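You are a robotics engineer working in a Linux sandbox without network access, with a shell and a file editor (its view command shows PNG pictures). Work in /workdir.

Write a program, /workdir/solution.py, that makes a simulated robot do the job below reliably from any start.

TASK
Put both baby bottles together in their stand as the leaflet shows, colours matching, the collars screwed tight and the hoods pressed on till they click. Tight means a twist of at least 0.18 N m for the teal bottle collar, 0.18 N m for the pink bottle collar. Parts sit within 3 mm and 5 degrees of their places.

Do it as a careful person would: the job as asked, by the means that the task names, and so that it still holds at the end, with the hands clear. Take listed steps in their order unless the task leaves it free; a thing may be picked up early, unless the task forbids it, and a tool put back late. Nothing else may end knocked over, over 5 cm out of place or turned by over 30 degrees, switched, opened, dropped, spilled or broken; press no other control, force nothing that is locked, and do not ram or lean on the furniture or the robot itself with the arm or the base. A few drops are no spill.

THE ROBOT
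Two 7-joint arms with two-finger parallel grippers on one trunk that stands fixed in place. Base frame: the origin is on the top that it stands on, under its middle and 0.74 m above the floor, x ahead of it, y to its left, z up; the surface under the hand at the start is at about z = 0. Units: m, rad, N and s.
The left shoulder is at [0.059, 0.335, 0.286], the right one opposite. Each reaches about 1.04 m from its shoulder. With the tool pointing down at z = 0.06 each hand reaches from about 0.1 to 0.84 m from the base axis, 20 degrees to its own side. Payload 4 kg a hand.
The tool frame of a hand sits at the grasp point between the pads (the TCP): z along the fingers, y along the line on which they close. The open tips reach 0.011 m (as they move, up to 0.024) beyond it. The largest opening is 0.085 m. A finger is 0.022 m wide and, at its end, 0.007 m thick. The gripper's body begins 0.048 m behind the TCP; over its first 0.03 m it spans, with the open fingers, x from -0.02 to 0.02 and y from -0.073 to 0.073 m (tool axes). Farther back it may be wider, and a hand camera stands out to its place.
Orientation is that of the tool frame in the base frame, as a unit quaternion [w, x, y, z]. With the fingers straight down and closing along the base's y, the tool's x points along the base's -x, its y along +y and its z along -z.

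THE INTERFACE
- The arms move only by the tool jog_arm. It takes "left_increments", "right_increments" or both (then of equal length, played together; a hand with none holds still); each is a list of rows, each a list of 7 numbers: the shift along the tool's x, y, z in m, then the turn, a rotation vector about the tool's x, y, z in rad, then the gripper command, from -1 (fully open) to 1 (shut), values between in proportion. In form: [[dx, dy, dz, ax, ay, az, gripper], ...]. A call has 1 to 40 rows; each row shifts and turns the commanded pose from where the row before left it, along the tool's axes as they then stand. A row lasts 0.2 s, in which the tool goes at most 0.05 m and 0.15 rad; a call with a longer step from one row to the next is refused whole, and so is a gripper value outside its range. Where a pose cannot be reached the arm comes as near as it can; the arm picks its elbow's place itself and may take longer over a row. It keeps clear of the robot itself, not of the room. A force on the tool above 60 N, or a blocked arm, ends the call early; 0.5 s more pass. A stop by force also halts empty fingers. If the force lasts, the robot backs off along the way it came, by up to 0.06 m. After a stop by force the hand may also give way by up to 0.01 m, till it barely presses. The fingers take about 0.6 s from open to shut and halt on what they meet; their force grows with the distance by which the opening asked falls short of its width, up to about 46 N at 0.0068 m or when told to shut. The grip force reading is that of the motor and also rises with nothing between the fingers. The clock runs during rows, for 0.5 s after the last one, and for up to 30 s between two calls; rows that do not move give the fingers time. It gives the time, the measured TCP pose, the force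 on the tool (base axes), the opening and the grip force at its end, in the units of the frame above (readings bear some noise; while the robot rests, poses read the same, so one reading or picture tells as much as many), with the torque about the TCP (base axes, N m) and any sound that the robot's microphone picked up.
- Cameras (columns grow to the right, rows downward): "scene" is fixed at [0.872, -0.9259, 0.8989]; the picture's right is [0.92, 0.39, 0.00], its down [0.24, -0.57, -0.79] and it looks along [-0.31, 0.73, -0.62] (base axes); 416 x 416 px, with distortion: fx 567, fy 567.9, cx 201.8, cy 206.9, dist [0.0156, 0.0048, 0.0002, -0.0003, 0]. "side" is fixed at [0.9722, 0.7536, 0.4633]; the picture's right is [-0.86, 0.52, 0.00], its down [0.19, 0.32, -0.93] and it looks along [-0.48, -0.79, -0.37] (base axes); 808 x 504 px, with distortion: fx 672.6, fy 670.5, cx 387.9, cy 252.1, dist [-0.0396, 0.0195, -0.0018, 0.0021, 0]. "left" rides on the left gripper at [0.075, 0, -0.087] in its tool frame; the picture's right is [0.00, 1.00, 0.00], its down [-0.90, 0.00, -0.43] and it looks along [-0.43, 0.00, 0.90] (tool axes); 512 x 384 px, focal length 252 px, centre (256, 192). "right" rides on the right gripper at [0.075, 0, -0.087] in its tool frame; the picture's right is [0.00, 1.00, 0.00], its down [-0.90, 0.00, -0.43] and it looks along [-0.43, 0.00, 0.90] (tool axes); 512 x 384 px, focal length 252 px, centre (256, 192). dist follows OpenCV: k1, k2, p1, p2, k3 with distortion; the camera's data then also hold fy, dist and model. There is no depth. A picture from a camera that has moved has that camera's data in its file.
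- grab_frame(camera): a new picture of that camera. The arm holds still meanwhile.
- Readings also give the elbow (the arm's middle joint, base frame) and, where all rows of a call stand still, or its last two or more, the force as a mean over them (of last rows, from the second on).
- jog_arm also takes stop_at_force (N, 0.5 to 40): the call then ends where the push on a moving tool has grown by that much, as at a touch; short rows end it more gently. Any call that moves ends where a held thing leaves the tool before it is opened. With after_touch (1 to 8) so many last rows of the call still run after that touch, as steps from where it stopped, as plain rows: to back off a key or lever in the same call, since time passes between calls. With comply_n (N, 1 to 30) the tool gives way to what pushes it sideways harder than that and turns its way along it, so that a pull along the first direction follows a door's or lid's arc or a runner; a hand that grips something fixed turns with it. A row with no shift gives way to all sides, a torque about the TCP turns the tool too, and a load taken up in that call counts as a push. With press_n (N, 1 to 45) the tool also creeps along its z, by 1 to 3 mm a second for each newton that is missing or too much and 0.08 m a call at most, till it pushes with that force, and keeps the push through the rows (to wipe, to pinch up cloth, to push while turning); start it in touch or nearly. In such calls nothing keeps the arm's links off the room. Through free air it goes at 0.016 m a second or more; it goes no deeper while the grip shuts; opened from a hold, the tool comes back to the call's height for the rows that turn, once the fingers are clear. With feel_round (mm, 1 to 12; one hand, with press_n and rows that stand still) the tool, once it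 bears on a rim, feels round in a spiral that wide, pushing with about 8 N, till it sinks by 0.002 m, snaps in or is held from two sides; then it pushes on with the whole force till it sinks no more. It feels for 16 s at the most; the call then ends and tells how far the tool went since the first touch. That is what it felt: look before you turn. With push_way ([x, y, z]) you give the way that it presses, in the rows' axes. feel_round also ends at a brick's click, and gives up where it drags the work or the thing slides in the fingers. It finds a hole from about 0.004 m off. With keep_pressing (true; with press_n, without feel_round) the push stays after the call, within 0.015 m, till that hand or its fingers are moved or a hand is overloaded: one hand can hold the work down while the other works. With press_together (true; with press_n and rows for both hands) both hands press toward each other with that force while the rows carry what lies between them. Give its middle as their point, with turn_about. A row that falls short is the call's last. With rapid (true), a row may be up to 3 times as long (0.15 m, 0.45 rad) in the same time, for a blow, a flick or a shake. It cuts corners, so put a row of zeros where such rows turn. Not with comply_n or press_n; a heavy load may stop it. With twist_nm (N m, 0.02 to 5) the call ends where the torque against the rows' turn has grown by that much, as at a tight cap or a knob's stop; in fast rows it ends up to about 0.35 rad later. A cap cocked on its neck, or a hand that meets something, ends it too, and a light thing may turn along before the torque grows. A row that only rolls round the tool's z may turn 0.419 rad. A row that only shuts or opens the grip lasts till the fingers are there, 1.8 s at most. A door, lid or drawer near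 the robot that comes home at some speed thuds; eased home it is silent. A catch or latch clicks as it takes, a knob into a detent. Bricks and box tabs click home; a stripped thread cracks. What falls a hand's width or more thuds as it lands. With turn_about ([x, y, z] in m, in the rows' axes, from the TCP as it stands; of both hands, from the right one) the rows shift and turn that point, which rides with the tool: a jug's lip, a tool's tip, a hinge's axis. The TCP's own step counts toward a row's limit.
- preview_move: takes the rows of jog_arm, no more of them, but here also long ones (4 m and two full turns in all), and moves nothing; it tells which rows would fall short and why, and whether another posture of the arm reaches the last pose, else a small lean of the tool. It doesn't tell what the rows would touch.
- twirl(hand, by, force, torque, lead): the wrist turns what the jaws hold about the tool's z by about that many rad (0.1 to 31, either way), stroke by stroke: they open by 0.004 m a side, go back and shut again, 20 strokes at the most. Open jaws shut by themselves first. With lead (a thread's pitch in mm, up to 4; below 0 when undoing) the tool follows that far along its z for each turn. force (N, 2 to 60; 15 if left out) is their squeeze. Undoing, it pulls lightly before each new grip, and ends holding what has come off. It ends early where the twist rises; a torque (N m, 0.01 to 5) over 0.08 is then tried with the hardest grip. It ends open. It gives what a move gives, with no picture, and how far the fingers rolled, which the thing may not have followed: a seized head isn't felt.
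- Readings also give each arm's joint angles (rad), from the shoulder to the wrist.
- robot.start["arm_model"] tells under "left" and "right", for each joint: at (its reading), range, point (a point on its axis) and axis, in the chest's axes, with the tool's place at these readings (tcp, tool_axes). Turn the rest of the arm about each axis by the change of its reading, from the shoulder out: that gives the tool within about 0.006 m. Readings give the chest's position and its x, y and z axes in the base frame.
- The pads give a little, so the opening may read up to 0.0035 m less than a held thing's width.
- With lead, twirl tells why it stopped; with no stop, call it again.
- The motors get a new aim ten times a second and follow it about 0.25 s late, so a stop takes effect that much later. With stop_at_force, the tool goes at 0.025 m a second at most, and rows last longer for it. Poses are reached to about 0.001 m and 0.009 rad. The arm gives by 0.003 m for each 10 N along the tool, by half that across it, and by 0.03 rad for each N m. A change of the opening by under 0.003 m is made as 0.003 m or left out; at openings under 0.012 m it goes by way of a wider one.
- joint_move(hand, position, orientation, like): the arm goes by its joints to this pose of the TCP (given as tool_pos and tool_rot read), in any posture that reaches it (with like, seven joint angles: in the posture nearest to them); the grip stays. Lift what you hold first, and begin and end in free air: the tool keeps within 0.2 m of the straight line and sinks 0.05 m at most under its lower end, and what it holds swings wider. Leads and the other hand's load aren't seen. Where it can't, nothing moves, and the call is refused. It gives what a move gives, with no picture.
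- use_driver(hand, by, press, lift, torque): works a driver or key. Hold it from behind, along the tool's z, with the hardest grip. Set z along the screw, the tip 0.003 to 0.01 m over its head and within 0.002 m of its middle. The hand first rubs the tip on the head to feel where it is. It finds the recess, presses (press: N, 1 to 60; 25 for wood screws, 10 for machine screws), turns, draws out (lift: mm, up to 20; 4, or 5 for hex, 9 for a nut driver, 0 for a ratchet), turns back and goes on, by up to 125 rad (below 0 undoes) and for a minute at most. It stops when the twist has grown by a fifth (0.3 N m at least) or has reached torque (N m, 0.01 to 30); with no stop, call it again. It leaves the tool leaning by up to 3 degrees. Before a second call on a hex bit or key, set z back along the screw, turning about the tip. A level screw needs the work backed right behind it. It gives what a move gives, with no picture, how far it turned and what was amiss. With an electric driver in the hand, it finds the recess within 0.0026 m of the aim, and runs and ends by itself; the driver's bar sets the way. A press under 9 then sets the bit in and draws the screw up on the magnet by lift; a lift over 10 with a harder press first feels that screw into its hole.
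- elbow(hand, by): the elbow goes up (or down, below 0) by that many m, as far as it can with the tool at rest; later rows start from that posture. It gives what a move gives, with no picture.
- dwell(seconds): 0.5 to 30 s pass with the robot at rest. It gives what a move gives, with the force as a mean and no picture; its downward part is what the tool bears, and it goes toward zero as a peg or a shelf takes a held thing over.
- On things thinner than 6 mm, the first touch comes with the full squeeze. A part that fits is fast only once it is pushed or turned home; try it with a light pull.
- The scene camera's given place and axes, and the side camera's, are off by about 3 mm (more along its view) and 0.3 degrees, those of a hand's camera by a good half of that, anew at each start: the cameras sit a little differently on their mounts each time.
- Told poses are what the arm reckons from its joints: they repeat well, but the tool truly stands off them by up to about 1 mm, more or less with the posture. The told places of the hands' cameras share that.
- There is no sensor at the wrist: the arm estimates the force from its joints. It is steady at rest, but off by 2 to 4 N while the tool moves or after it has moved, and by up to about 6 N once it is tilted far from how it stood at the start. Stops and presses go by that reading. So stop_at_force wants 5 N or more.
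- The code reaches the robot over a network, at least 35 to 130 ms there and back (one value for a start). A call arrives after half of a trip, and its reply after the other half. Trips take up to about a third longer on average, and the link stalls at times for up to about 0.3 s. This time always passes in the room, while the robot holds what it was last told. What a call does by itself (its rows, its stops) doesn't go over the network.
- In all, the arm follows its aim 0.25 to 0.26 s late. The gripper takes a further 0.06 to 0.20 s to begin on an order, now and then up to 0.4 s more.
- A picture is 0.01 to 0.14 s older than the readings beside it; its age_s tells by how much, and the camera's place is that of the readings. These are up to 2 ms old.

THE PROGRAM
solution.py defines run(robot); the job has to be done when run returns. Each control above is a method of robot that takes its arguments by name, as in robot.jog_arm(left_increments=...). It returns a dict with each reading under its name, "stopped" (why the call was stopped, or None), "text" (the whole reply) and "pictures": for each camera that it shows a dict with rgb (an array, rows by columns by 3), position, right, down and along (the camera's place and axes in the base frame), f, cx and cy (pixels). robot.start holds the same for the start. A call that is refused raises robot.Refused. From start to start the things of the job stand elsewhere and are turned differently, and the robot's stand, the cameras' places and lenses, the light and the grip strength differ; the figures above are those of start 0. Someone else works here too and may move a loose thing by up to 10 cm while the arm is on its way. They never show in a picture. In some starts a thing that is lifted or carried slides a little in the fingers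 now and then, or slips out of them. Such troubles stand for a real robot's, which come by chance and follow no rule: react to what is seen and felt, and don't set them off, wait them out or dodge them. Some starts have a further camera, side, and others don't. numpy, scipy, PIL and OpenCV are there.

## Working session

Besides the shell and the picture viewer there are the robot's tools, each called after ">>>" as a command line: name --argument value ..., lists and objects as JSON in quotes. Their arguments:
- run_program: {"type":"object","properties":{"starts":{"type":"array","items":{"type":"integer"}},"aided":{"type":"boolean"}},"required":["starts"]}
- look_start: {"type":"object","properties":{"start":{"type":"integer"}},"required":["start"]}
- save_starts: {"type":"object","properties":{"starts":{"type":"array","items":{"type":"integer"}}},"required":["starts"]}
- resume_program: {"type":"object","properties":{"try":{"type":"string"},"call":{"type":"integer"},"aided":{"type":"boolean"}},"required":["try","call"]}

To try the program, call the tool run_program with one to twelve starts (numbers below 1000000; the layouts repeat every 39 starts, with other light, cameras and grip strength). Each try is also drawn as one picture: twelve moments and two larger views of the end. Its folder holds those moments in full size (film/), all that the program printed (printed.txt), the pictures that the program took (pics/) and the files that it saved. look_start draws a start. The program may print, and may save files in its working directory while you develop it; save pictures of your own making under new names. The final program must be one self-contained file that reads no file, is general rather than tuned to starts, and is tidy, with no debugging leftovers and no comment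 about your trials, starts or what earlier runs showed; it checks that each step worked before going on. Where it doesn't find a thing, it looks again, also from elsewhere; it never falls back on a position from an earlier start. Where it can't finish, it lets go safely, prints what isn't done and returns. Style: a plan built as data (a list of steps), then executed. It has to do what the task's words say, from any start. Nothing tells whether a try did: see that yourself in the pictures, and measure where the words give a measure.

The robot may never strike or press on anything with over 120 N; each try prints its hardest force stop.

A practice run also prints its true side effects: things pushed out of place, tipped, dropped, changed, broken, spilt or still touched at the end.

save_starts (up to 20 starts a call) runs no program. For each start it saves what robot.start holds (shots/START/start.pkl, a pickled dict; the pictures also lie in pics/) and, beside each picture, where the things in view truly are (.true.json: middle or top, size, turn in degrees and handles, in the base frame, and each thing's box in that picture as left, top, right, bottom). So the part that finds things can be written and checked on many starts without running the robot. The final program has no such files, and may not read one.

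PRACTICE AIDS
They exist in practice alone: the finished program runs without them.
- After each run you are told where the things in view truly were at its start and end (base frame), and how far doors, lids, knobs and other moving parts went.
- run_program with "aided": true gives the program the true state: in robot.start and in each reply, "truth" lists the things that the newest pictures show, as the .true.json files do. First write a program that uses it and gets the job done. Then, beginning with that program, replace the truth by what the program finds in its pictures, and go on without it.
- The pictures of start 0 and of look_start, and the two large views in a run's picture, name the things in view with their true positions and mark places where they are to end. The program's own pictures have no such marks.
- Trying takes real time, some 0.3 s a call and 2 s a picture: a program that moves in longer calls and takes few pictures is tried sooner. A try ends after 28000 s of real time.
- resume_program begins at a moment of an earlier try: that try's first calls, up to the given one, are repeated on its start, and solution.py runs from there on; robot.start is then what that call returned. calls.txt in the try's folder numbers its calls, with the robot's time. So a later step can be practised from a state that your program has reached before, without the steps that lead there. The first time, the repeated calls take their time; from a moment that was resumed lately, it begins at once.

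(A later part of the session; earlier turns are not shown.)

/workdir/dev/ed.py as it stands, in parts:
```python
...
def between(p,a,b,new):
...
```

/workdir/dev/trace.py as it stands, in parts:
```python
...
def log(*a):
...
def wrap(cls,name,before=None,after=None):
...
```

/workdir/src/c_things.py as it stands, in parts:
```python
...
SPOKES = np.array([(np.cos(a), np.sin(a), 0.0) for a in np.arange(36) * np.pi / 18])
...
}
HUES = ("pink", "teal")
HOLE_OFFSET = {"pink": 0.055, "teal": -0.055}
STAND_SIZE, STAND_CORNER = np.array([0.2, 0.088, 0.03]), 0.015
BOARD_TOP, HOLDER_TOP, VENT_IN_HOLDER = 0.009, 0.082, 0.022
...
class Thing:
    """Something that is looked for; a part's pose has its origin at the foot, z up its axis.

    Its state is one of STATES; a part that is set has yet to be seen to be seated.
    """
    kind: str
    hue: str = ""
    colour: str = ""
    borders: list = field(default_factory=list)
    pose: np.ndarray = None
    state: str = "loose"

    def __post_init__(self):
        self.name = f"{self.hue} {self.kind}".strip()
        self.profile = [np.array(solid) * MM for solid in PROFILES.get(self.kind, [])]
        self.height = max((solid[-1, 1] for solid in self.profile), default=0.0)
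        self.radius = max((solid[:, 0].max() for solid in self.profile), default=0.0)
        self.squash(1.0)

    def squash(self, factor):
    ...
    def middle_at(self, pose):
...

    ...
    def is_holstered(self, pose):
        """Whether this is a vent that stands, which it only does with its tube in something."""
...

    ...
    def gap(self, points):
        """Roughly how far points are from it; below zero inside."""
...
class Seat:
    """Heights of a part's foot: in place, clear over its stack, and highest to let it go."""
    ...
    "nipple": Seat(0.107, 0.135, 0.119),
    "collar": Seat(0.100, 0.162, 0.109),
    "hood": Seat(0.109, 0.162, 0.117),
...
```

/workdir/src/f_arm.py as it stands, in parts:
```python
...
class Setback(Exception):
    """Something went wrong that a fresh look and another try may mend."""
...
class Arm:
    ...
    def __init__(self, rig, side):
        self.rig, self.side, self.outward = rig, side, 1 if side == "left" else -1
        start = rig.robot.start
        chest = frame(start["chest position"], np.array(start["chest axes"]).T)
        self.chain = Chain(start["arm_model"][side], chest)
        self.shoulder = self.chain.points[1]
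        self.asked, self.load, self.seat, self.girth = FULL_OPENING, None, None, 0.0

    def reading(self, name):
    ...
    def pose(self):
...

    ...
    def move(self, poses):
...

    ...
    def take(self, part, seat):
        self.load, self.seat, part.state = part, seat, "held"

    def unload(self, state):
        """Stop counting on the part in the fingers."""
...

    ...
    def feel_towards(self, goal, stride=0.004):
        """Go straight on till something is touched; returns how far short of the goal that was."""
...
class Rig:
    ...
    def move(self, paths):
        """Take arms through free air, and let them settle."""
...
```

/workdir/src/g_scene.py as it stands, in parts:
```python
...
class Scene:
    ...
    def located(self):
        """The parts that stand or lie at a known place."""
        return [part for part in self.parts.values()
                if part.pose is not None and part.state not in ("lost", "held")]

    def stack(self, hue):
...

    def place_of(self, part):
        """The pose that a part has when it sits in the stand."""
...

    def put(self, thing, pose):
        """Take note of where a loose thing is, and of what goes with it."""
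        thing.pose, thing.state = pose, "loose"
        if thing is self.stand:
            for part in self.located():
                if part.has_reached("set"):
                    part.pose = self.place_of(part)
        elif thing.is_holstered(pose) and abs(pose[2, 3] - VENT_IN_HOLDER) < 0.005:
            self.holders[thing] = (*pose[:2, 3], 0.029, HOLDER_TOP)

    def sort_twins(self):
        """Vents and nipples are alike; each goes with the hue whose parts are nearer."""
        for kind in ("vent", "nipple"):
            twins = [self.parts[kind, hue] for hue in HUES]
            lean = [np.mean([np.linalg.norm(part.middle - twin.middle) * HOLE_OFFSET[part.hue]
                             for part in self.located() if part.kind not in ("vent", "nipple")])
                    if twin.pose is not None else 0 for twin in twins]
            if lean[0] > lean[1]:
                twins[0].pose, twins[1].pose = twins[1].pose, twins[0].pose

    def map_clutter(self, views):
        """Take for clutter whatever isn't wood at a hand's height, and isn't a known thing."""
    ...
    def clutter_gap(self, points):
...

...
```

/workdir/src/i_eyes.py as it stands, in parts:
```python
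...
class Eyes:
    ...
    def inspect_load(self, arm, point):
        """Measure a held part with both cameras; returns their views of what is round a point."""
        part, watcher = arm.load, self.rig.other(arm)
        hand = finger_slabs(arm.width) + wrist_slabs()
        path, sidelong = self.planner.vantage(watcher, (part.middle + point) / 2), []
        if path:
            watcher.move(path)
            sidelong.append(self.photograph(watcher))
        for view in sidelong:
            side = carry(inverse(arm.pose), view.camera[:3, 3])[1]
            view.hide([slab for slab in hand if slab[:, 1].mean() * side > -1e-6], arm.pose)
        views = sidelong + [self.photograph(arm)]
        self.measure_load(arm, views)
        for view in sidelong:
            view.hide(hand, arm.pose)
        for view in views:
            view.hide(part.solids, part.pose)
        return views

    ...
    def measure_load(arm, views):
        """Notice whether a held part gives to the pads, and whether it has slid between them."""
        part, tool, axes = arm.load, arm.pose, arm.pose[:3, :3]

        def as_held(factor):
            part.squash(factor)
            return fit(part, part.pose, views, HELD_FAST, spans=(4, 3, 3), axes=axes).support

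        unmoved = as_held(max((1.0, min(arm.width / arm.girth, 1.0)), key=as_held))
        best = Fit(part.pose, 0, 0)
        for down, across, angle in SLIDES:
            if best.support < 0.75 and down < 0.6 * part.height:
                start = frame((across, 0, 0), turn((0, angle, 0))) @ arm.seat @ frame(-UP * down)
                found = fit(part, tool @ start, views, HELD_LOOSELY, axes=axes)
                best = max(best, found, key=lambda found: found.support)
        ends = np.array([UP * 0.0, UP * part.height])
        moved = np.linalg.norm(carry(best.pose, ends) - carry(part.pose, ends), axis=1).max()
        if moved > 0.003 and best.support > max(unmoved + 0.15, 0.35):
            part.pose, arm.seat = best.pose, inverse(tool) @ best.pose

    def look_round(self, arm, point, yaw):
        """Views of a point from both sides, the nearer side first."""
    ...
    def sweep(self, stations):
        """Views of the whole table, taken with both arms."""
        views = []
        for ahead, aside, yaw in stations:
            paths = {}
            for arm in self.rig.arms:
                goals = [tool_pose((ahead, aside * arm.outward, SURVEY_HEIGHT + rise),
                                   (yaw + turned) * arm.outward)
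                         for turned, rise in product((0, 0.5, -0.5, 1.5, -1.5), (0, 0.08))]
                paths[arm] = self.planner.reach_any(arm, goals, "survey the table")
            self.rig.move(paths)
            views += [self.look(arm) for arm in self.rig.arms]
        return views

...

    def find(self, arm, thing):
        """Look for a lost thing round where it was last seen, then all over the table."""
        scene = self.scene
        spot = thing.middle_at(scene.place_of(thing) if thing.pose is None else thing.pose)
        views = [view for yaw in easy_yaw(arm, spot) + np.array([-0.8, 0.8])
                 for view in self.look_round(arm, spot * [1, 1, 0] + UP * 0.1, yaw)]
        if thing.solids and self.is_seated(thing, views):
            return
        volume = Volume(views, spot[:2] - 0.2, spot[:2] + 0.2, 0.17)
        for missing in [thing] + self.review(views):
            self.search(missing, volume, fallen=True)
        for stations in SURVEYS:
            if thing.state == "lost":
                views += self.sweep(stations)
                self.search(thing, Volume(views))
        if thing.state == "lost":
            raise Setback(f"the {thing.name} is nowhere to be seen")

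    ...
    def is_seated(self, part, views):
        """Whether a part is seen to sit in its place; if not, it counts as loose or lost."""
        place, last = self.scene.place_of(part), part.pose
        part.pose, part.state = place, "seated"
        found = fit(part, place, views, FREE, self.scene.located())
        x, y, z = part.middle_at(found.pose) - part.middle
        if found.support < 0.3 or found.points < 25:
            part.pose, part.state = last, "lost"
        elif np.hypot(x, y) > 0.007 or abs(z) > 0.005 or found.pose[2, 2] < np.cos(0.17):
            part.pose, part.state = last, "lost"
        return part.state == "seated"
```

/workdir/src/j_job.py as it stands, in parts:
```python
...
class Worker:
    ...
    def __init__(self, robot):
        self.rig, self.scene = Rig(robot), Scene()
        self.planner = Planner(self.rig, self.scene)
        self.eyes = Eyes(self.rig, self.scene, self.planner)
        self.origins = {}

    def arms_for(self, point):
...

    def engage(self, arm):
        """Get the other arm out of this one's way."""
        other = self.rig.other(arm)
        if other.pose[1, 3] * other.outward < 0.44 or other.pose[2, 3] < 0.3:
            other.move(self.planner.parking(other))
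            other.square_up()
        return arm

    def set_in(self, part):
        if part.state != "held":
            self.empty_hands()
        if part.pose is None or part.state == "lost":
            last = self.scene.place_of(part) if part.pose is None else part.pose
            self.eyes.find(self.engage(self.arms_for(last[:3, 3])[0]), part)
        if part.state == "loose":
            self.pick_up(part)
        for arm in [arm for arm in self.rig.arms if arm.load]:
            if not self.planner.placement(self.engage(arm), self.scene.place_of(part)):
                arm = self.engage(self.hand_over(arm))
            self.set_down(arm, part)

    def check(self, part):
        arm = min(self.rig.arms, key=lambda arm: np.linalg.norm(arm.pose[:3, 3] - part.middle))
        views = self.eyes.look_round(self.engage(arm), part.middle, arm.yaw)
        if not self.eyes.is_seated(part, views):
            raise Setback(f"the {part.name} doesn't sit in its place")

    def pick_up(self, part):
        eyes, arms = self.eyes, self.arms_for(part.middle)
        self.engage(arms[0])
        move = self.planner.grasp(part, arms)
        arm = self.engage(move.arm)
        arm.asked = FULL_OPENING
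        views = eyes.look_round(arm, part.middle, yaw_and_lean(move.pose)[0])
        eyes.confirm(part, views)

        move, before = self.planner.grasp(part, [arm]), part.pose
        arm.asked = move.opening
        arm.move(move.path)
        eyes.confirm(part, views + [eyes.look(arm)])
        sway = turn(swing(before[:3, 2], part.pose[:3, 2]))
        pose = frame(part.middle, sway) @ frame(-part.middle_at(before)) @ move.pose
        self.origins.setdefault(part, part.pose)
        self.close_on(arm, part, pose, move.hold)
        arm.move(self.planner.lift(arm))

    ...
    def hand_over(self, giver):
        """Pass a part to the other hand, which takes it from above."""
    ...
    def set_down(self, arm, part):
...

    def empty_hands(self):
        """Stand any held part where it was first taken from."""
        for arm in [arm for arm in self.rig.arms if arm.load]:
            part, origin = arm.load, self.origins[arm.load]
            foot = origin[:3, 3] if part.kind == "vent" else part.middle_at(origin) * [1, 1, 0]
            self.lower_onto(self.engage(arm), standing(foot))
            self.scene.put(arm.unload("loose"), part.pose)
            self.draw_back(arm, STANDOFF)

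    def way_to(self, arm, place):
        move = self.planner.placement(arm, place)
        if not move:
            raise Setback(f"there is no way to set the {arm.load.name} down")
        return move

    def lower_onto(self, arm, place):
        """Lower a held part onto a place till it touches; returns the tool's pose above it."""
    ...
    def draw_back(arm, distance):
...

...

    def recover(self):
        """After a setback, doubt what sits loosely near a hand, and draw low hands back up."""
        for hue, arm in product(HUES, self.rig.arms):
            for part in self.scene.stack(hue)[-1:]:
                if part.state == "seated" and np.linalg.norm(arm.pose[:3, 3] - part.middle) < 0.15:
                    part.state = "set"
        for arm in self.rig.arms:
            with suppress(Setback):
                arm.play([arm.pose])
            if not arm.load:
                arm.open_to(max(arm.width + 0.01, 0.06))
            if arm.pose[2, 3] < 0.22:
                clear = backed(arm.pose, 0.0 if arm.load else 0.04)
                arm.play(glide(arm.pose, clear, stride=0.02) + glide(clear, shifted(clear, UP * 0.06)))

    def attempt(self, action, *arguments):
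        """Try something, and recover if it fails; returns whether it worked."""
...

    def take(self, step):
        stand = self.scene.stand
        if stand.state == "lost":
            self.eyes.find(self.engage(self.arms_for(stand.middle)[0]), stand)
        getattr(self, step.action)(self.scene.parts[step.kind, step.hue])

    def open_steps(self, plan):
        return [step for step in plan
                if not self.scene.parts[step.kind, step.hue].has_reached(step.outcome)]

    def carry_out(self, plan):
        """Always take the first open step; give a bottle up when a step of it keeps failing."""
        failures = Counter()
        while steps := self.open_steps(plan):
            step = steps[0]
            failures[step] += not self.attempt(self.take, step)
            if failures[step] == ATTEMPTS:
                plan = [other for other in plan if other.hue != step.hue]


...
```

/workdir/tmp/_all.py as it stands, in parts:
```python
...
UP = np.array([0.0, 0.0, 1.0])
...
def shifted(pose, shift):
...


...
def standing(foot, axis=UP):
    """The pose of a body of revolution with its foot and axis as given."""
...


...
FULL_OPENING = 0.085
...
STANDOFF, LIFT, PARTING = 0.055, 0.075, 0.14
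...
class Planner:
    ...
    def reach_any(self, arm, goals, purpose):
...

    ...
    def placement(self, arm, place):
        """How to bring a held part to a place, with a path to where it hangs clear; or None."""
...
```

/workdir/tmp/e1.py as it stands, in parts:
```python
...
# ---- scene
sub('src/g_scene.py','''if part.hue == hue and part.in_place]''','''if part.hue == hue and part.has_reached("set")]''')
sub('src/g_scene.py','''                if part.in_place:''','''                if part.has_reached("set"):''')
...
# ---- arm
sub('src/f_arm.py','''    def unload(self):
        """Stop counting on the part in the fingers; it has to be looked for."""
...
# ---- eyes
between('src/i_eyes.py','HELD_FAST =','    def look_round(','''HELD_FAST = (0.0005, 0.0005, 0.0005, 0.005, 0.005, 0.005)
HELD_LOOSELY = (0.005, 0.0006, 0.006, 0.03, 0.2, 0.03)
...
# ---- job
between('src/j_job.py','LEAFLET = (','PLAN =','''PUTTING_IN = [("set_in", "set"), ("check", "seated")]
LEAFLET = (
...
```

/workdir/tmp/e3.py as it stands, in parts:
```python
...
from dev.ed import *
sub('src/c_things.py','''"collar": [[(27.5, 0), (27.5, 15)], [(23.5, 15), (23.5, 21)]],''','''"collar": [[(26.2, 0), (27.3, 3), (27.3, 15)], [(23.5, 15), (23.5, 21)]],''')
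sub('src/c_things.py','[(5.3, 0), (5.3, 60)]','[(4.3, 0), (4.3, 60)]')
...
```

```bash
cd /workdir && for f in dev/trace.py dev/skew.py dev/butter.py dev/ed.py dev/lab.py dev/held.py dev/fake.py dev/two.sh tmp/h1.py; do echo "#### $f"; cat $f; done
```

```text
#### dev/trace.py
# ---- development hooks: log to a file, record every view
import pickle, time, traceback
LOG=open('log.txt','w'); TRUTH={}; RIG=[None]; VIEWS=[]
def log(*a):
    t=RIG[0].reply.get('time_s',0) if RIG[0] else 0
    with np.printoptions(precision=3,suppress=True,linewidth=200): print(f'{t:6.1f} #{CALLS[0]}',*a,file=LOG,flush=True)
CALLS=[0]
class Spy:
    def __init__(s,r): s._r=r; s.start=r.start; s.Refused=r.Refused
    def __getattr__(s,n):
        f=getattr(s._r,n)
        def g(**k):
            r=f(**k); CALLS[0]+=1
            if r.get('truth'): TRUTH['now']=r['truth']
            h=[l for l in r.get('text','').splitlines() if 'heard' in l]
            if h: log('   HEARD',h)
            if r.get('stopped') and 'as much as was asked' not in r['stopped']: log('   STOP',r['stopped'][:200])
            return r
        return g
KEY={'stand':'stand','leaflet':'leaflet','bottle':'%s baby bottle','vent':'vent','nipple':'nipple','collar':'%s bottle collar','hood':'%s bottle hood'}
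def true_of(t,pose):
    k=KEY[t.kind]; k=k%t.hue if '%' in k else k
    c=t.middle_at(pose); L=[x for x in TRUTH.get('now',[]) if k in x['name']]
    return min(L,key=lambda x:np.linalg.norm(np.array(x['centre'])-c)) if L else None
def err(t,pose=None):
    pose=t.pose if pose is None else pose
    x=true_of(t,pose); tilt=np.degrees(angle_between(pose[:3,2],UP))
    if x is None: return f'at {t.middle_at(pose)} tilt {tilt:.0f}'
    e=(t.middle_at(pose)-x['centre'])*1000
    return f"err {e[0]:.1f} {e[1]:.1f} {e[2] if t.solids else 0:.1f} tilt {tilt:.0f}/{x['tilt']}"
def wrap(cls,name,before=None,after=None):
    raw=cls.__dict__[name]; f=getattr(cls,name)
    def g(*a,**k):
        if before: before(*a,**k)
        t0=time.process_time()
        r=f(*a,**k)
        if after: after(r,*a,**k)
        return r
    setattr(cls,name,staticmethod(g) if isinstance(raw,staticmethod) else g)
FITS=[]
_fit=fit
def fit(*a,**k):
    r=_fit(*a,**k); FITS.append(r); del FITS[:-100]; return r
def sups(n): return ' '.join(f'{f.support:.2f}' for f in FITS[-n:])
_init=Rig.__init__
def _rig(s,robot): _init(s,robot); RIG[0]=s
Rig.__init__=_rig
_sb=Setback.__init__
def _setback(s,m): _sb(s,m); log('SETBACK',m,'|',sups(3),[(a.width,float(a.reading('grasp_force'))) for a in RIG[0].arms])
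Setback.__init__=_setback
_view=View.__init__
def _v(s,picture,side,tool,width):
    _view(s,picture,side,tool,width); a=[a for a in RIG[0].arms if a.side==side][0]
    ok,jpg=cv2.imencode('.png',picture['rgb'])
    VIEWS.append(dict(call=CALLS[0],side=side,pic={**{k:v for k,v in picture.items() if k!='rgb'},'png':jpg},pose=tool,width=width,truth=TRUTH.get('now'),load=a.load and (a.load.kind,a.load.hue,a.seat,a.girth),other=(RIG[0].other(a).pose,RIG[0].other(a).width),
      things={t.name:(t.pose,t.state) for t in [W[0].scene.stand,W[0].scene.leaflet,*W[0].scene.parts.values()]}))
View.__init__=_v
W=[None]
wrap(Worker,'__init__',after=lambda r,s,robot:W.__setitem__(0,s))
def hold_text(m):
    y,l=yaw_and_lean(m.pose); return f'op {(m.opening-m.hold.girth)*1e3:.0f} {m.arm.side} yaw {np.degrees(y):.0f} lean {np.degrees(np.linalg.norm(l)):.0f} rows {len(m.path)}'
wrap(Eyes,'survey',after=lambda r,s:log('survey',{k:(m*1000).round(1) for k,m in s.mounts.items()},[t.name for t in s.scene.parts.values() if t.pose is None]))
wrap(Eyes,'confirm',after=lambda r,s,t,v:log('  confirm',t.name,len(v),err(t),sups(2)))
OLD=[None]
wrap(Eyes,'measure_load',before=lambda a,v:(OLD.__setitem__(0,a.seat),FITS.clear()),after=lambda r,a,v:log('  in hand',len(v),err(a.load),'unmoved %.2f best %.2f of %d'%(FITS[2].support,max(f.support for f in FITS[3:]),len(FITS)-3),err(a.load,max(FITS[3:],key=lambda f:f.support).pose),'w',a.width,'gf',a.reading('grasp_force'),*([] if OLD[0] is a.seat else ['SLID',((a.seat-OLD[0])[:3,3]*1000).round(1),'%.0f deg'%np.degrees(angle_between(a.seat[:3,2],OLD[0][:3,2]))])))
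Q=[0]
wrap(Arm,'square_up',before=lambda s:Q.__setitem__(0,s.joints),after=lambda r,s:(Q[0]!=s.joints).any() and log('  square',s.side,Q[0].round(1),s.joints.round(1)))
wrap(Worker,'hand_over',before=lambda s,a:log('  HANDOVER',a.side))
wrap(Worker,'empty_hands',before=lambda s:[log('  ASIDE',a.side) for a in s.rig.arms if a.load])
wrap(Arm,'feel_round',after=lambda r,s:log('  feel round: foot z %.1f'%(s.load.pose[2,3]*1000),s.reading('force')))
wrap(Eyes,'review',after=lambda r,s,v:r and log('  gone',[p.name for p in r]))
wrap(Worker,'stroke',after=lambda r,a,p:log('  stroke',p,'z %.1f sunk %.1f twist %.2f'%(r[0]*1e3,r[1]*1e3,r[2]),'w',a.width,a.joints.round(1)))
wrap(Eyes,'find',before=lambda s,a,t:log('  find',t.name),after=lambda r,s,a,t:log('  found',t.state,t.middle,err(t)))
wrap(Eyes,'sight_stack',after=lambda r,s,h,v:log('  stack',(r*1000).round(1),sups(1),*[err(p,shifted(p.pose,r)) for p in s.scene.stack(h)[-1:]]))
wrap(Eyes,'is_seated',after=lambda r,s,p,v:log('  seat',r,sups(1),'%.0f'%FITS[-1].points,'fit',err(p,FITS[-1].pose),'off',((p.middle_at(FITS[-1].pose)-p.middle_at(s.scene.place_of(p)))*1000).round(1)))
wrap(Planner,'grasp',after=lambda r,s,p,a:log('  grasp',hold_text(r),'slant',round(np.degrees(angle_between(-r.pose[:3,2],p.pose[:3,2])))))
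wrap(Worker,'lower_onto',before=lambda s,a,p:log('  lower',a.side,'slant %.0f'%np.degrees(np.arccos(-a.seat[2,2]))))
wrap(Arm,'feel_towards',after=lambda r,s,g,**k:log('  feel short %.1f'%(r*1000),'F',s.reading('force'),*(['foot z %.1f'%(s.load.pose[2,3]*1000)] if s.load else [])))
def _play(r,s,poses,**k):
    if 'press_n' in k: log('  press',k['press_n'],'z %.1f'%(s.pose[2,3]*1000),'F',s.reading('force'),'T',s.reading('wrist_torque'),'w',s.width,'j7 %.2f'%s.joints[6],r or '')
wrap(Arm,'play',after=_play)
for n in('set_in','screw_tight','press_on'): wrap(Worker,n,before=lambda s,p,n=n:log(n.upper(),p.name,p.state))
_run=run
def run(robot):
    try: _run(Spy(robot))
    except Exception: log(traceback.format_exc()); print(traceback.format_exc()[-600:])
    finally:
        for t in W[0].scene.parts.values(): log('FINAL',t.name,t.state)
        log('END cpu %.0f'%time.process_time())
        e=W[0].eyes
        pickle.dump(dict(views=VIEWS,mounts=e.mounts,balances={k:(b.wood,b.gains) for k,b in e.balances.items()}),open('views.pkl','wb'))
#### dev/skew.py
# dev: grip parts off the planned pose while believing the planned one (stands for a slide)
RNG=[None]
_close=Worker.close_on
def _skewed(s,arm,part,pose,hold):
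    if RNG[0] is None: RNG[0]=np.random.default_rng(int(abs(s.rig.robot.start['left_tool_pos'][0])*1e4)+SALT)
    if s.rig.other(arm).load or RNG[0].random()<.25: return _close(s,arm,part,pose,hold)
    r=RNG[0]; up={'bottle':.022,'vent':.006,'nipple':.005,'collar':.007,'hood':.014}[part.kind]*r.random()
    x=r.uniform(-.005,.005); a=r.uniform(-.3,.3)*(r.random()<.7)
    tip=UP*(reach(hold.girth)-.003); up+=.011*abs(np.sin(a))*(part.kind in('vent','nipple','collar'))*.7
    D=frame(tip+[x,0,-up],turn([0,a,0]))@frame(-tip)
    _close(s,arm,part,pose@D,hold); log('  SKEW up %.1f x %.1f a %.0f'%(up*1e3,x*1e3,np.degrees(a)))
Worker.close_on=_skewed
SALT=1
#### dev/butter.py
# dev: let each part fall once on its way to the stand (stands for a slip)
BR=[None]; DROPPED={}
_thr=Planner.threshold
def _drop(s,arm,pose,top):
    if BR[0] is None: BR[0]=np.random.default_rng(int(abs(s.rig.robot.start['left_tool_pos'][0])*1e4)+7)
    path=_thr(s,arm,pose,top); part=arm.load
    if DROPPED.get(part,0)>=DROPS.get(part.kind,1): return path
    DROPPED[part]=DROPPED.get(part,0)+1
    path=path+glide(path[-1],shifted(pose,UP*(max(SEATS[part.kind].clear,.1)-SEATS[part.kind].home)))*(BR[0].random()<.25)
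    k=int(BR[0].integers(0,len(path))); part.pose=path[k]@arm.seat
    rows=arm.rows((path+path[-1:]*3)[:k+3])[:40]
    for r in rows[k:]: r[6]=max(1-2*(arm.girth+.014)/.085,-1)
    log('  DROP',part.name,'row',k,'of',len(path),part.middle)
    s.rig.reply=s.rig.robot.jog_arm(**{arm.side+'_increments':rows}); arm.asked=min(arm.girth+.014,.085)
    arm.follow_load(); raise Setback('did not drop')
Planner.threshold=_drop
DROPS={}
#### dev/ed.py
def sub(p,a,b):
    p='/workdir/'+p; s=open(p).read(); assert s.count(a)==1,(p,s.count(a),a); open(p,'w').write(s.replace(a,b))
def between(p,a,b,new):
    p='/workdir/'+p; s=open(p).read(); i=s.index(a); j=s.index(b,i) if b else len(s); open(p,'w').write(s[:i]+new+s[j:])
#### dev/lab.py
import sys,glob,time; sys.path.insert(0,'/workdir')
from mont import *
import types
_src='\n\n'.join(open(f).read() for f in sorted(glob.glob('/workdir/src/*.py')))
import os; _t=f'/workdir/tmp/_all{os.getpid()}.txt'; _f=open(_t,'w'); _f.write(_src); _f.close(); os.replace(_t,'/workdir/tmp/_all.py'); sys.path.insert(0,'/workdir/tmp')
from _all import *
np.set_printoptions(precision=3,suppress=True,linewidth=170)
def survey(s):
    d=pk(f'/workdir/data/survey_{s}.pkl')
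    V=[View(v['pic'],v['side'],v['pose'],v['width']) for v in d['views']]
    for side in('left','right'):
        g=Balance([v for v in V if v.side==side])
        for v in V:
            if v.side==side: v.develop(g)
    T={}
    for v in d['views']:
        for t in v['truth']: T[(t['name'],round(t['centre'][1],2))]=t
    return V,list(T.values())
def draw(view,things,scale=1,span=0,poses=None):
    im=cv2.resize(np.ascontiguousarray(view.rgb[:,:,::-1]),None,fx=scale,fy=scale,interpolation=cv2.INTER_CUBIC)
    for i,t in enumerate(things):
        pose=t.pose if poses is None else poses[i]
        if pose is None or not in_view(view,t,pose): continue
        for tr in traces(t,pose,view):
            tr=tr.only((sample(view.open,tr.pixels)>.99)&t.shown(pose,tr.points)) if len(tr.points) else tr
            if not len(tr.points): continue
            for p in tr.pixels: cv2.circle(im,tuple(np.int32((p+.5)*scale)),1 if scale>1 else 0,(0,0,255),-1)
            if span:
                o,c=find_edges(tr,view,span)
                for p,w in zip(tr.pixels+tr.normals*o[:,None],c):
                    if w>.3: cv2.circle(im,tuple(np.int32((p+.5)*scale)),1,(0,255,0),-1)
    return im
def crops(V,t,size=90,scale=3,span=3):
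    out=[]
    for v in V:
        c=v.project(t.middle)
        if not in_view(v,t,t.pose): continue
        im=cv2.copyMakeBorder(draw(v,[t],scale,span),*[400*scale]*4,0)
        x,y=np.int32((c+400-size/2)*scale); cr=im[y:y+size*scale,x:x+size*scale]
        if cr.shape[:2]==(size*scale,)*2: out.append(cr)
    return out
def match(T,t,pose):
    c=t.middle_at(pose); hue=t.name.split()[0]
    key={'stand':'stand','leaflet':'leaflet','bottle':hue+' baby bottle','vent':'vent','nipple':'nipple','collar':hue+' bottle collar','hood':hue+' bottle hood'}[t.kind]
    c2=[x for x in T if key in x['name']]
    if not c2: return np.full(3,999.),{'tilt':-1}
    x=min(c2,key=lambda x:np.linalg.norm(np.array(x['centre'])[:2]-c[:2]))
    e=(c-x['centre'])*1000
    if not t.solids: e[2]=np.degrees(wrapped(np.arctan2(pose[1,0],pose[0,0])-np.radians(x['yaw']-90*(t.kind=='leaflet'))))
    return e,x
def load_run(path):
    d=pk(f'/workdir/runs/{path}/views.pkl'); B={}
    for k,(w,g) in d['balances'].items():
        b=Balance.__new__(Balance); b.wood,b.gains=w,g; B[k]=b
    def view(r):
        v=View({**r['pic'],'rgb':cv2.imdecode(r['pic']['png'],1)},r['side'],r['pose'],r['width']).remount(d['mounts'][r['side']]).develop(B[r['side']])
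        v.tool=r['pose']; return v
    return d['views'],view
#### dev/held.py
"""replay of in-hand measurements"""
from dev.lab import *
import re
class Hand: pass
def cases(run):
    R,view=load_run(run); out=[]
    for i,r in enumerate(R):
        if r['load'] and i and R[i-1]['call']==r['call']-1 and R[i-1]['side']!=r['side']: out.append((run,R[i-1],r,view))
    return out
def setup(case):
    run,w,r,view=case; k,h,seat,girth=r['load']; a=Hand(); a.pose=r['pose']; a.width=r['width']; a.girth=girth; a.seat=seat
    a.load=make_part(k,h); a.load.state='held'; a.load.pose=a.pose@seat
    V=[view(w),view(r)]; hand=finger_slabs(a.width)+wrist_slabs(); side=carry(inverse(a.pose),V[0].camera[:3,3])[1]
    V[0].hide([s for s in hand if s[:,1].mean()*side>-1e-6],a.pose)
    T=r['truth'] or []; T=T+[t for t in (w['truth'] or []) if t not in T]
    return a,V,T
def crop(v,t,px=300,ext=.055):
    c=v.project(t.middle); d=np.linalg.norm(t.middle-v.camera[:3,3]); h=int(max(ext,t.height*.75)*252/d); s=4
    im=cv2.copyMakeBorder(draw(v,[t],s,3),*[400*s]*4,0); x,y=np.int32(c+400-h)*s
    return cv2.resize(im[y:y+2*h*s,x:x+2*h*s],(px,px),interpolation=cv2.INTER_AREA)
if __name__=='__main__':
    ims=[]
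    for spec in sys.argv[1:]:
        run,calls=spec.split(':')
        for c in cases(run):
            if str(c[2]['call']) in calls.split(','):
                a,V,T=setup(c); Eyes.measure_load(a,V); e,x=match(T,a.load,a.load.pose); print(run,c[2]['call'],e,np.degrees(np.arccos(a.load.pose[2,2])),x['tilt'])
                ims+=[crop(v,a.load,360,.04) for v in V]
    mont(ims,'tmp/m.png',4)
#### dev/fake.py
"""kinematic fake robot: planner check over all layouts"""
from dev.lab import *
import _all as A, tools, pickle, os, traceback
FOUND=pk('/workdir/data/found.pkl')
class Fake:
    Refused=RuntimeError
    def __init__(s,n):
        s.start=tools.start(n); s.r={k:v for k,v in s.start.items() if k not in('pictures','arm_model')}; s.t=0; s.w=None
        chest=frame(s.start['chest position'],np.array(s.start['chest axes']).T)
        s.ch={k:Chain(s.start['arm_model'][k],chest) for k in('left','right')}
        s.q={k:np.array(s.start[k+'_joint angles']) for k in s.ch}; s.sync(); s.start={**s.start,**s.r}
    def sync(s):
        for k in s.ch:
            T=s.ch[k].forward(s.q[k])[0]; x,y,z,w=Rotation.from_matrix(T[:3,:3]).as_quat()
            s.r[k+'_tool_pos']=T[:3,3]; s.r[k+'_tool_rot']=[w,x,y,z]; s.r[k+'_joint angles']=s.q[k]
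        s.r['stopped']=None; s.r['text']='snap'; s.r['time_s']=s.t
        return dict(s.r)
    def jog_arm(s,**k):
        for side in s.ch:
            rows=k.get(side+'_increments')
            if not rows: continue
            T=s.ch[side].forward(s.q[side])[0]
            for r in rows:
                assert np.linalg.norm(r[:3])<=.0501 and (np.linalg.norm(r[3:6])<=.1501 or (np.linalg.norm(r[3:5])<1e-3 and abs(r[5])<.419)),r
                T=T@frame(r[:3],turn(r[3:6])); q=s.q[side]
                for _ in range(20):
                    tool,points,axes=s.ch[side].forward(q)
                    e=np.r_[T[:3,3]-tool[:3,3],turn_vector(T[:3,:3]@tool[:3,:3].T)]
                    if np.abs(e).max()<1e-4: break
                    J=np.vstack([np.cross(axes,tool[:3,3]-points).T,axes.T])
                    q=np.clip(q+J.T@np.linalg.solve(J@J.T+1e-4*np.eye(6),e),*s.ch[side].limits.T)
                s.q[side]=q
            w=(1-rows[-1][6])/2*.085; gf=0
            for p in s.w.scene.parts.values():
                if p.pose is not None and p.gap(carry(T,np.array([[0,0,z] for z in(0,.01,.02)]))).min()<0 and w<s.girth and s.gripping==side:
                    w,gf=s.girth,10
            if s.r[side+'_grasp_force']>5 and w<s.r[side+'_grip_width']: w,gf=s.r[side+'_grip_width'],10
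            s.r[side+'_grip_width']=w; s.r[side+'_grasp_force']=gf
        s.t+=.2*len(rows or k['left_increments'])+.5
        return s.sync()
    def joint_move(s,hand,position,orientation,like):
        ch=s.ch[hand]; T=ch.forward(s.q[hand])[0]; q=np.array(like)
        for _ in range(60):
            tool,points,axes=ch.forward(q); J=np.vstack([np.cross(axes,tool[:3,3]-points).T,axes.T])
            e=np.r_[T[:3,3]-tool[:3,3],turn_vector(T[:3,:3]@tool[:3,:3].T)]; P=np.linalg.pinv(J)
            q=q+.5*P@e+(np.eye(7)-P@J)@(like-q)*.2
        s.q[hand]=wrapped(q); return s.sync()
    def elbow(s,hand,by):
        ch=s.ch[hand]; q=s.q[hand]; T=ch.forward(q)[0]
        for _ in range(60):
            tool,points,axes=ch.forward(q); J=np.vstack([np.cross(axes,tool[:3,3]-points).T,axes.T])
            e=np.r_[T[:3,3]-tool[:3,3],turn_vector(T[:3,:3]@tool[:3,:3].T)]
            g=np.r_[np.cross(axes[:3],points[3]-points[:3])[:,2],np.zeros(4)]; P=np.linalg.pinv(J)
            q=q+P@e+(np.eye(7)-P@J)@g*.5
        s.q[hand]=q; return s.sync()
def clutter(n,scene):
    f=f'/workdir/data/clutter_{n}.pkl'
    if os.path.exists(f): scene.clutter=pk(f); return
    V,_=survey(n); scene.map_clutter(V); pickle.dump(scene.clutter,open(f,'wb'))
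def setup(n,verbose=False):
    r=Fake(n); w=Worker(r); r.w=w; sc=w.scene; e=w.eyes
    e.look=lambda arm:None
    class NoView:
        camera=np.eye(4)
        def hide(s,*a): pass
    e.photograph=lambda arm:NoView()
    def ml(arm,views): w.notes.append('NOWATCH '+arm.load.name) if len(views)<2 else None
    e.measure_load=ml; w.notes=[]
    r.gripping=None; r.girth=0
    for a in w.rig.arms:
        def grip(part,girth,a=a):
            r.gripping,r.girth=a.side,girth; x=Arm.grip(a,part,girth); r.gripping=None; return x
        a.grip=grip
    e.confirm=lambda t,v:None
    e.sight_stack=lambda h,v:np.zeros(3)
    def seated(part,views): part.state='seated'; return True
    e.is_seated=seated
    e.sweep(SURVEYS[0])
    for t in [sc.leaflet,sc.stand,*sc.parts.values()]:
        if t.name in FOUND[n]['poses']: sc.put(t,FOUND[n]['poses'][t.name])
    sc.sort_twins(); clutter(n,sc)
    return r,w
def trial(n,verbose=False):
    t0=time.time(); r,w=setup(n); notes=w.notes; stuck=set()
    g=w.planner.grasp
    def grasp(p,a,*x,**k):
        m=g(p,a,*x,**k); y,l=yaw_and_lean(m.pose); sl=np.degrees(angle_between(-m.pose[:3,2],p.pose[:3,2]))
        if len(a)==1 and (sl>20 or verbose): notes.append(f'{p.name[0]}{p.kind}:{m.arm.side[0]} sl{sl:.0f} ln{np.degrees(np.linalg.norm(l)):.0f} op{(m.opening-m.hold.girth)*1e3:.0f}')
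        return m
    w.planner.grasp=grasp
    th=w.planner.threshold
    def thr(arm,pose,top):
        p=th(arm,pose,top); hz=w.scene.hazard(arm.load.middle_at(p[-1]@arm.seat)); m=sight_margin(p[-1],w.planner.balls(arm),top)
        if hz>.5 or m<.18: notes.append(f'{arm.load.kind} hz{hz:.1f} m{m:.2f}')
        return p
    w.planner.threshold=thr
    h=w.hand_over
    def ho(a):
        p=a.load; b=h(a); notes.append(f'HANDOVER sl{np.degrees(np.arccos(-b.seat[2,2])):.0f} hz{w.scene.hazard(p.middle):.1f} ln{np.degrees(np.arccos(-a.pose[2,2])):.0f}/{np.degrees(np.arccos(-b.pose[2,2])):.0f}'); return b
    w.hand_over=ho
    for step in PLAN:
        part=w.scene.parts[step.kind,step.hue]
        if step.hue in stuck or (part.has_reached(step.outcome)): continue
        if part.pose is None: part.pose,part.state=w.scene.place_of(part),'seated'; continue
        try:
            if step.action=='screw_tight':
                arm,foot=w.stack_top(part); w.hover_over(arm,foot+UP*.037,.06); part.state='fastened'
            else: getattr(w,step.action)(part)
        except Setback as x:
            notes.append(f'**{step}: {x}'); stuck.add(step.hue)
            for a in w.rig.arms: a.load=None
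            w.recover()
    print(n,'t%.0f cpu%.0f'%(r.t,time.time()-t0),'; '.join(notes),flush=True)
if __name__=='__main__':
    for n in (map(int,sys.argv[1:]) if sys.argv[1:] else range(39)):
        try: trial(n)
        except Exception: print(n,traceback.format_exc()[-700:])
#### dev/two.sh
#!/bin/bash
# two.sh module starts... : run on 2 CPUs
m=$1; shift; a=(); b=(); i=0
for s in "$@"; do if (( i++ % 2 )); then b+=($s); else a+=($s); fi; done
export OMP_NUM_THREADS=1 OPENBLAS_NUM_THREADS=1
timeout 560 python3 -m $m ${a[@]} > tmp/fa.txt 2>&1 & timeout 560 python3 -m $m ${b[@]} > tmp/fb.txt 2>&1; wait
cat tmp/fa.txt tmp/fb.txt | cut -c1-400 | head -${N:-60}
#### tmp/h1.py
from dev.held import *
import _all as A
def main(runs,show=True):
    E={}
    for run in runs:
        for c in cases(run):
            a,V,T=setup(c); s0=a.seat; e0,x=match(T,a.load,a.load.pose); t0=np.degrees(np.arccos(a.load.pose[2,2]))-x['tilt']
            if x['tilt']<0: continue
            Eyes.measure_load(a,V); e,x=match(T,a.load,a.load.pose); dt=np.degrees(np.arccos(a.load.pose[2,2]))-x['tilt']
            E.setdefault(a.load.kind,[]).append((run[9:],c[2]['call'],np.hypot(*e[:2]),e[2],dt,a.seat is not s0))
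    for k,L in E.items():
        print(k,' '.join(f"{r}#{c}:{h:.1f}/{z:.1f}/{t:.0f}{'*' if s else ''}" for r,c,h,z,t,s in L if show or h>2.5 or abs(z)>3 or abs(t)>4.5),'| rms',np.sqrt(np.mean(np.square([l[2:5] for l in L]),0)).round(1),len(L))
if __name__=='__main__':
    main([r[5:] for p in sys.argv[1:] for r in sorted(glob.glob('runs/'+p+'*'))],show=False)
```

View /workdir/start0/pics/000_side.png

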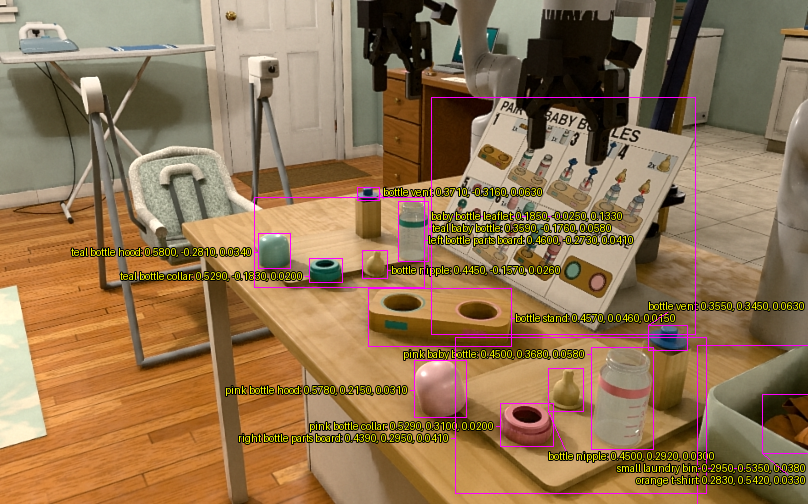

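```bash
cd /workdir && ls runs | tail -12 && cat runs/023_start1008/log.txt | cut -c1-200 | sed -n 1,200p | grep -n "collar" -A14 | head -120
```

```text
021_start1001
021_start1002
021_start1003
021_start1004
021_start1005
021_start1006
021_start1007
022_start1000
023_start1000
023_start1002
023_start1008
023_start1009
83: 280.7 #183 SET_IN pink collar loose
84- 284.1 #184   grasp op 20 left yaw 155 lean 0 rows 11 slant 0
85: 288.6 #188   confirm pink collar 2 err 0.2 0.0 -0.5 tilt 0/0 0.93 0.96
86- 288.6 #188   grasp op 20 left yaw 164 lean 0 rows 4 slant 0
87: 290.7 #190   confirm pink collar 3 err 0.2 0.1 -0.5 tilt 0/0 0.93 0.91
88- 294.7 #192   feel short 0.9 F [0.4 1.3 1. ]
89- 295.8 #193   SKEW up 6.7 x -0.5 a 0
90- 303.3 #198   in hand 2 err -0.1 -0.2 -0.1 tilt 1/0 unmoved 0.11 best 0.76 of 1 err -0.1 -0.2 -0.1 tilt 1/0 w 0.054 gf 38.3 SLID [ 0.6 -0.2  7.1] 1 deg
91- 303.3 #198   confirm stand 2 err -0.1 0.6 0.0 tilt 0/0 0.94 0.94
92- 303.3 #198   stack [-1.8 -0.2 -0. ] 0.81 err -0.1 -1.0 0.0 tilt 0/0
93- 307.3 #199   lower left slant 1
94- 314.7 #202   feel short 3.6 F [-0.7  0.4  2.1] foot z 100.2
95- 320.2 #208   seat True 0.89 139 fit err 0.0 0.1 0.1 tilt 3/0 off [-0.6 -1.2 -0.5]
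96: 320.2 #208 SCREW_TIGHT pink collar seated
97- 328.6 #213   confirm stand 2 err -1.1 -0.4 0.0 tilt 0/0 0.98 0.97
98- 328.6 #213   stack [-0.2 -0.7 -0. ] 0.63 err -0.6 -0.7 0.5 tilt 0/0
99- 336.1 #217   feel short 0.6 F [ 0.  -1.2  1.9]
100- 339.8 #219   press 32 z 134.6 F [-6.  -5.4 30.7] T [0.07 0.13 0.15] w 0.0475 j7 0.96 
101- 342.3 #220   press 32 z 133.5 F [-4.3 -3.8 29.9] T [ 0.03 -0.13 -0.01] w 0.0475 j7 0.02 
102- 344.9 #221   press 32 z 132.9 F [-2.6 -1.  32.6] T [-0.17  0.05  0.23] w 0.0475 j7 -0.92 
103- 347.4 #222   press 32 z 132.2 F [-3.6 -0.1 30.1] T [0.11 0.03 0.09] w 0.0475 j7 -1.85 
104- 350.8 #226   stroke 32 z 133.2 sunk 2.4 twist -0.01 w 0.0755 [ 0.8  0.8  0.4  1.4 -0.3  1.1 -1.9]
105- 359.4 #230   feel short 0.5 F [-0.2 -0.1  0.9]
106- 363.1 #232   press 32 z 131.8 F [-3.7 -4.4 30.1] T [0.35 0.43 0.13] w 0.048 j7 0.71 
107- 365.6 #233   press 32 z 131.0 F [-3.9 -4.9 30.4] T [ 0.08 -0.22  0.1 ] w 0.048 j7 -0.23 
108- 368.2 #234   press 32 z 130.2 F [-3.3 -0.7 31. ] T [-0.27  0.27 -0.16] w 0.048 j7 -1.16 
109- 370.7 #235   press 32 z 129.4 F [-3.3 -1.2 33.2] T [0.14 0.01 0.27] w 0.048 j7 -2.10 
110- 374.0 #239   stroke 32 z 130.4 sunk 2.4 twist 0.16 w 0.0747 [ 0.9  0.8  0.6  1.4 -0.4  1.1 -2.1]
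--
117: 399.9 #254 SET_IN teal collar loose
118- 399.9 #254   grasp op 20 right yaw -168 lean 0 rows 17 slant 0
119: 406.1 #258   confirm teal collar 2 err -1.5 -1.0 -0.7 tilt 0/0 0.94 0.97
120- 406.1 #258   grasp op 20 right yaw -170 lean 0 rows 3 slant 0
121: 408.5 #260   confirm teal collar 3 err -1.5 -1.2 -0.7 tilt 0/0 0.91 0.85
122- 412.7 #262   feel short 0.7 F [-1.  -1.1  1.5]
123- 413.8 #263   SKEW up 3.6 x -1.9 a 12
124- 422.1 #268   in hand 2 err -2.5 -3.0 -2.1 tilt 2/12 unmoved 0.18 best 0.68 of 18 err -2.5 -3.0 -2.1 tilt 2/12 w 0.054 gf 37.6 SLID [-0.5 -0.1  6.2] 2 deg
125- 422.1 #268   confirm stand 2 err -1.0 -0.9 0.0 tilt 0/0 0.97 0.97
126- 422.1 #268   stack [ 1.1  1.2 -0. ] 0.80 err -0.6 0.1 -0.0 tilt 0/0
127- 426.5 #269   lower right slant 2
128- 433.7 #272   feel short 10.7 F [-0.9 -1.2  0.7] foot z 107.6
129- 439.7 #278   seat False 0.83 156 fit err -0.3 -1.4 -0.8 tilt 16/16 off [2.4 1.6 6.7]
130: 439.7 #278 SETBACK the teal collar doesn't sit in its place | 0.97 0.80 0.83 [(0.0747, 0.0), (0.0747, 0.0)]
131- 448.1 #287   seat False 0.24 31 fit err -0.4 -0.9 0.2 tilt 2/0 off [1.3 1.1 0.2]
132- 448.1 #287 SETBACK the teal nipple doesn't sit in its place | 0.80 0.83 0.24 [(0.0848, 0.1), (0.0848, 0.0)]
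133- 451.1 #291 SET_IN teal nipple lost
134- 451.1 #291   find teal nipple
135- 459.8 #299   seat False 0.24 72 fit err 0.1 -1.2 -0.4 tilt 2/0 off [ 1.8  0.8 -0.4]
136- 489.8 #329 SETBACK the teal nipple is nowhere to be seen | 0.16 0.18 0.19 [(0.0848, 0.0), (0.0848, 0.1)]
137- 494.7 #333 SET_IN teal nipple lost
138- 500.9 #335   square left [ 0.   0.2  0.5  1.5 -0.1  1.4  0.1] [-0.5  0.2 -0.2  1.5  0.1  1.4 -0. ]
139- 500.9 #335   find teal nipple
140- 511.0 #343   seat False 0.23 67 fit err -0.1 -1.0 -0.4 tilt 1/0 off [ 1.5  1.1 -0.4]
141- 541.1 #373 SETBACK the teal nipple is nowhere to be seen | 0.10 0.13 0.16 [(0.0848, 0.1), (0.0848, 0.1)]
142- 546.0 #377 SET_IN teal nipple lost
143- 549.6 #378   find teal nipple
144- 559.4 #386   seat False 0.22 66 fit err 0.0 -1.4 -0.4 tilt 2/0 off [ 1.7  0.6 -0.4]
```

```bash
cd /workdir && rm -rf src_ctx5 && cp -r src src_ctx5 && cat > tmp/e4.py <<'EOF'
from dev.ed import *
# --- in-hand measurement
sub('src/c_things.py','HUES = ("pink", "teal")\n','HUES = ("pink", "teal")\nSOFT_KINDS = ("vent", "nipple", "hood")\n')
sub('src/c_things.py','Seat(0.100, 0.162, 0.109)','Seat(0.100, 0.162, 0.1065)')
sub('src/c_things.py','''    pose: np.ndarray = None
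    state: str = "loose"
''','''    pose: np.ndarray = None
    state: str = "lost"
''')
sub('src/g_scene.py','''        return [part for part in self.parts.values()
                if part.pose is not None and part.state not in ("lost", "held")]''',
'''        return [part for part in self.parts.values() if part.state not in ("lost", "held")]''')
sub('src/g_scene.py','''                twins[0].pose, twins[1].pose = twins[1].pose, twins[0].pose
''','''                twins[0].pose, twins[1].pose = twins[1].pose, twins[0].pose
                twins[0].state, twins[1].state = twins[1].state, twins[0].state
''')
sub('src/i_eyes.py','''        self.measure_load(arm, views)
''','''        if part.kind != "nipple":  # too faint to measure here, and it centres itself on the vent
            self.measure_load(arm, views)
''')
sub('src/i_eyes.py','''        unmoved = as_held(max((1.0, min(arm.width / arm.girth, 1.0)), key=as_held))
''','''        narrowest = min(arm.width / arm.girth, 1.0) if part.kind in SOFT_KINDS else 1.0
        unmoved = as_held(max((1.0, narrowest), key=as_held))
''')
between('src/i_eyes.py','        if found.support < 0.3 or found.points < 25:\n','        return part.state == "seated"','''        askew = np.hypot(x, y) > 0.007 or abs(z) > 0.005 or found.pose[2, 2] < np.cos(0.17)
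        if found.support < (0.6 if askew else 0.3) or found.points < 25:
            part.pose, part.state = last, "lost"
        elif askew:
            self.scene.put(part, found.pose)
''')
sub('src/i_eyes.py','''        if thing.solids and self.is_seated(thing, views):
            return
''','''        if thing.solids and self.is_seated(thing, views) or thing.state == "loose":
            return
''')
# --- the job
sub('src/j_job.py','self.origins = {}','self.origins, self.jolted = {}, set()')
between('src/j_job.py','    def set_in(self, part):','    def pick_up(self, part):','''    def set_in(self, part):
        if part.state != "held":
            self.empty_hands()
        if part.state == "lost":
            self.find(part)
        if part.state == "loose":
            self.pick_up(part)
        for arm in self.loaded_arms():
            for below in self.jolted.intersection(self.scene.stack(part.hue)[-1:]):
                self.check(below)
            if not self.planner.placement(self.engage(arm), self.scene.place_of(part)):
                arm = self.engage(self.hand_over(arm))
            self.set_down(arm, part)

    def find(self, thing):
        spot = thing.middle_at(self.scene.place_of(thing) if thing.pose is None else thing.pose)
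        self.eyes.find(self.engage(self.arms_for(spot)[0]), thing, spot)

    def check(self, part):
        arm = min(self.rig.arms, key=lambda arm: np.linalg.norm(arm.pose[:3, 3] - part.middle))
        views = self.eyes.look_round(self.engage(arm), part.middle, arm.yaw)
        self.jolted.discard(part)
        if not self.eyes.is_seated(part, views):
            raise Setback(f"the {part.name} doesn't sit in its place")

''')
sub('src/j_job.py','''    def engage(self, arm):''','''    def loaded_arms(self):
        return [arm for arm in self.rig.arms if arm.load]

    def engage(self, arm):''')
sub('src/i_eyes.py','''    def find(self, arm, thing):
        """Look for a lost thing round where it was last seen, then all over the table."""
        scene = self.scene
        spot = thing.middle_at(scene.place_of(thing) if thing.pose is None else thing.pose)
''','''    def find(self, arm, thing, spot):
        """Look for a lost thing round the spot where it last was, then all over the table."""
''')
between('src/j_job.py','    def empty_hands(self):','    def way_to(self, arm, place):','''    def empty_hands(self):
        """Stand any held part near where it first was, or else lay it back as it was taken."""
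        for arm in self.loaded_arms():
            part, place = arm.load, self.scene.free_place(arm.load, self.origins[arm.load])
            if self.planner.placement(self.engage(arm), place):
                self.lower_onto(arm, place)
            else:
                above = [shifted(arm.taken_at, UP * rise) for rise in (0.04, 0.06, 0.09)]
                arm.move(self.planner.reach_any(arm, above, f"lay the {part.name} down"))
                arm.feel_towards(arm.taken_at, stride=0.003)
            self.scene.put(arm.unload("loose"), part.pose)
            self.draw_back(arm, STANDOFF)

''')
sub('src/g_scene.py','''    def put(self, thing, pose):''','''    def free_place(self, part, near):
        """A place near a given pose where a part can stand; a vent only stands in a holder."""
        if part.is_holstered(near) or part in self.holders:
            return standing(near[:3, 3] if part not in self.holders else
                            (*self.holders[part][:2], VENT_IN_HOLDER))
        steps = np.vstack([np.zeros(3)] + [SPOKES[::3] * far for far in (0.02, 0.04, 0.07)])
        spots = part.middle_at(near) * [1, 1, 0] + UP * 0.02 + steps
        room = np.minimum(self.gap(spots), self.clutter_gap(spots))
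        return standing(spots[np.minimum(room, part.radius + 0.015).argmax()] * [1, 1, 0])

    def put(self, thing, pose):''')
sub('src/g_scene.py','''        if part.is_holstered(near) or part in self.holders:
            return standing(near[:3, 3] if part not in self.holders else
                            (*self.holders[part][:2], VENT_IN_HOLDER))
''','''        if part in self.holders:
            return standing((*self.holders[part][:2], VENT_IN_HOLDER))
''')
sub('src/f_arm.py','''        self.asked, self.load, self.seat, self.girth = FULL_OPENING, None, None, 0.0
''','''        self.asked, self.girth = FULL_OPENING, 0.0
        self.load = self.seat = self.taken_at = None
''')
sub('src/f_arm.py','''        self.load, self.seat, part.state = part, seat, "held"''','''        self.load, self.seat, self.taken_at, part.state = part, seat, self.pose, "held"''')
between('src/j_job.py','    def recover(self):','        for arm in self.rig.arms:\n            with suppress','''    def recover(self):
        """After a setback, doubt what sits loosely near a hand, and draw low hands back up."""
        for part, arm in product(self.scene.located(), self.rig.arms):
            if part.state == "seated" and np.linalg.norm(arm.pose[:3, 3] - part.middle) < 0.15:
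                self.jolted.add(part)
''')
between('src/j_job.py','    def take(self, step):','    def open_steps','''    def take(self, step, afresh):
        if afresh:
            self.attempt(self.empty_hands)
        if self.scene.stand.state == "lost":
            self.find(self.scene.stand)
        getattr(self, step.action)(self.scene.parts[step.kind, step.hue])

''')
sub('src/j_job.py','''            failures[step] += not self.attempt(self.take, step)
''','''            failures[step] += not self.attempt(self.take, step, failures[step] % 3 == 2)
''')
sub('dev/trace.py',"wrap(Eyes,'find',before=lambda s,a,t:log('  find',t.name),after=lambda r,s,a,t:","wrap(Eyes,'find',before=lambda s,a,t,p:log('  find',t.name),after=lambda r,s,a,t,p:")
EOF
python3 -m tmp.e4 && python3 build.py trace && grep -n "pose is None\|pose is not None" src/*.py
```

```text
2107 lines
src/g_scene.py:55:                    if twin.pose is not None else 0 for twin in twins]
src/g_scene.py:91:            if thing is not without and thing.pose is not None:
src/i_eyes.py:115:                if thing.pose is None:
src/i_eyes.py:117:            if all(thing.pose is not None for thing in things):
src/i_eyes.py:121:        self.calibrate(views, [thing for thing in things if thing.pose is not None])
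src/i_eyes.py:139:        if scene.leaflet.pose is not None and not volume.forgetful:
src/j_job.py:74:        spot = thing.middle_at(self.scene.place_of(thing) if thing.pose is None else thing.pose)
```

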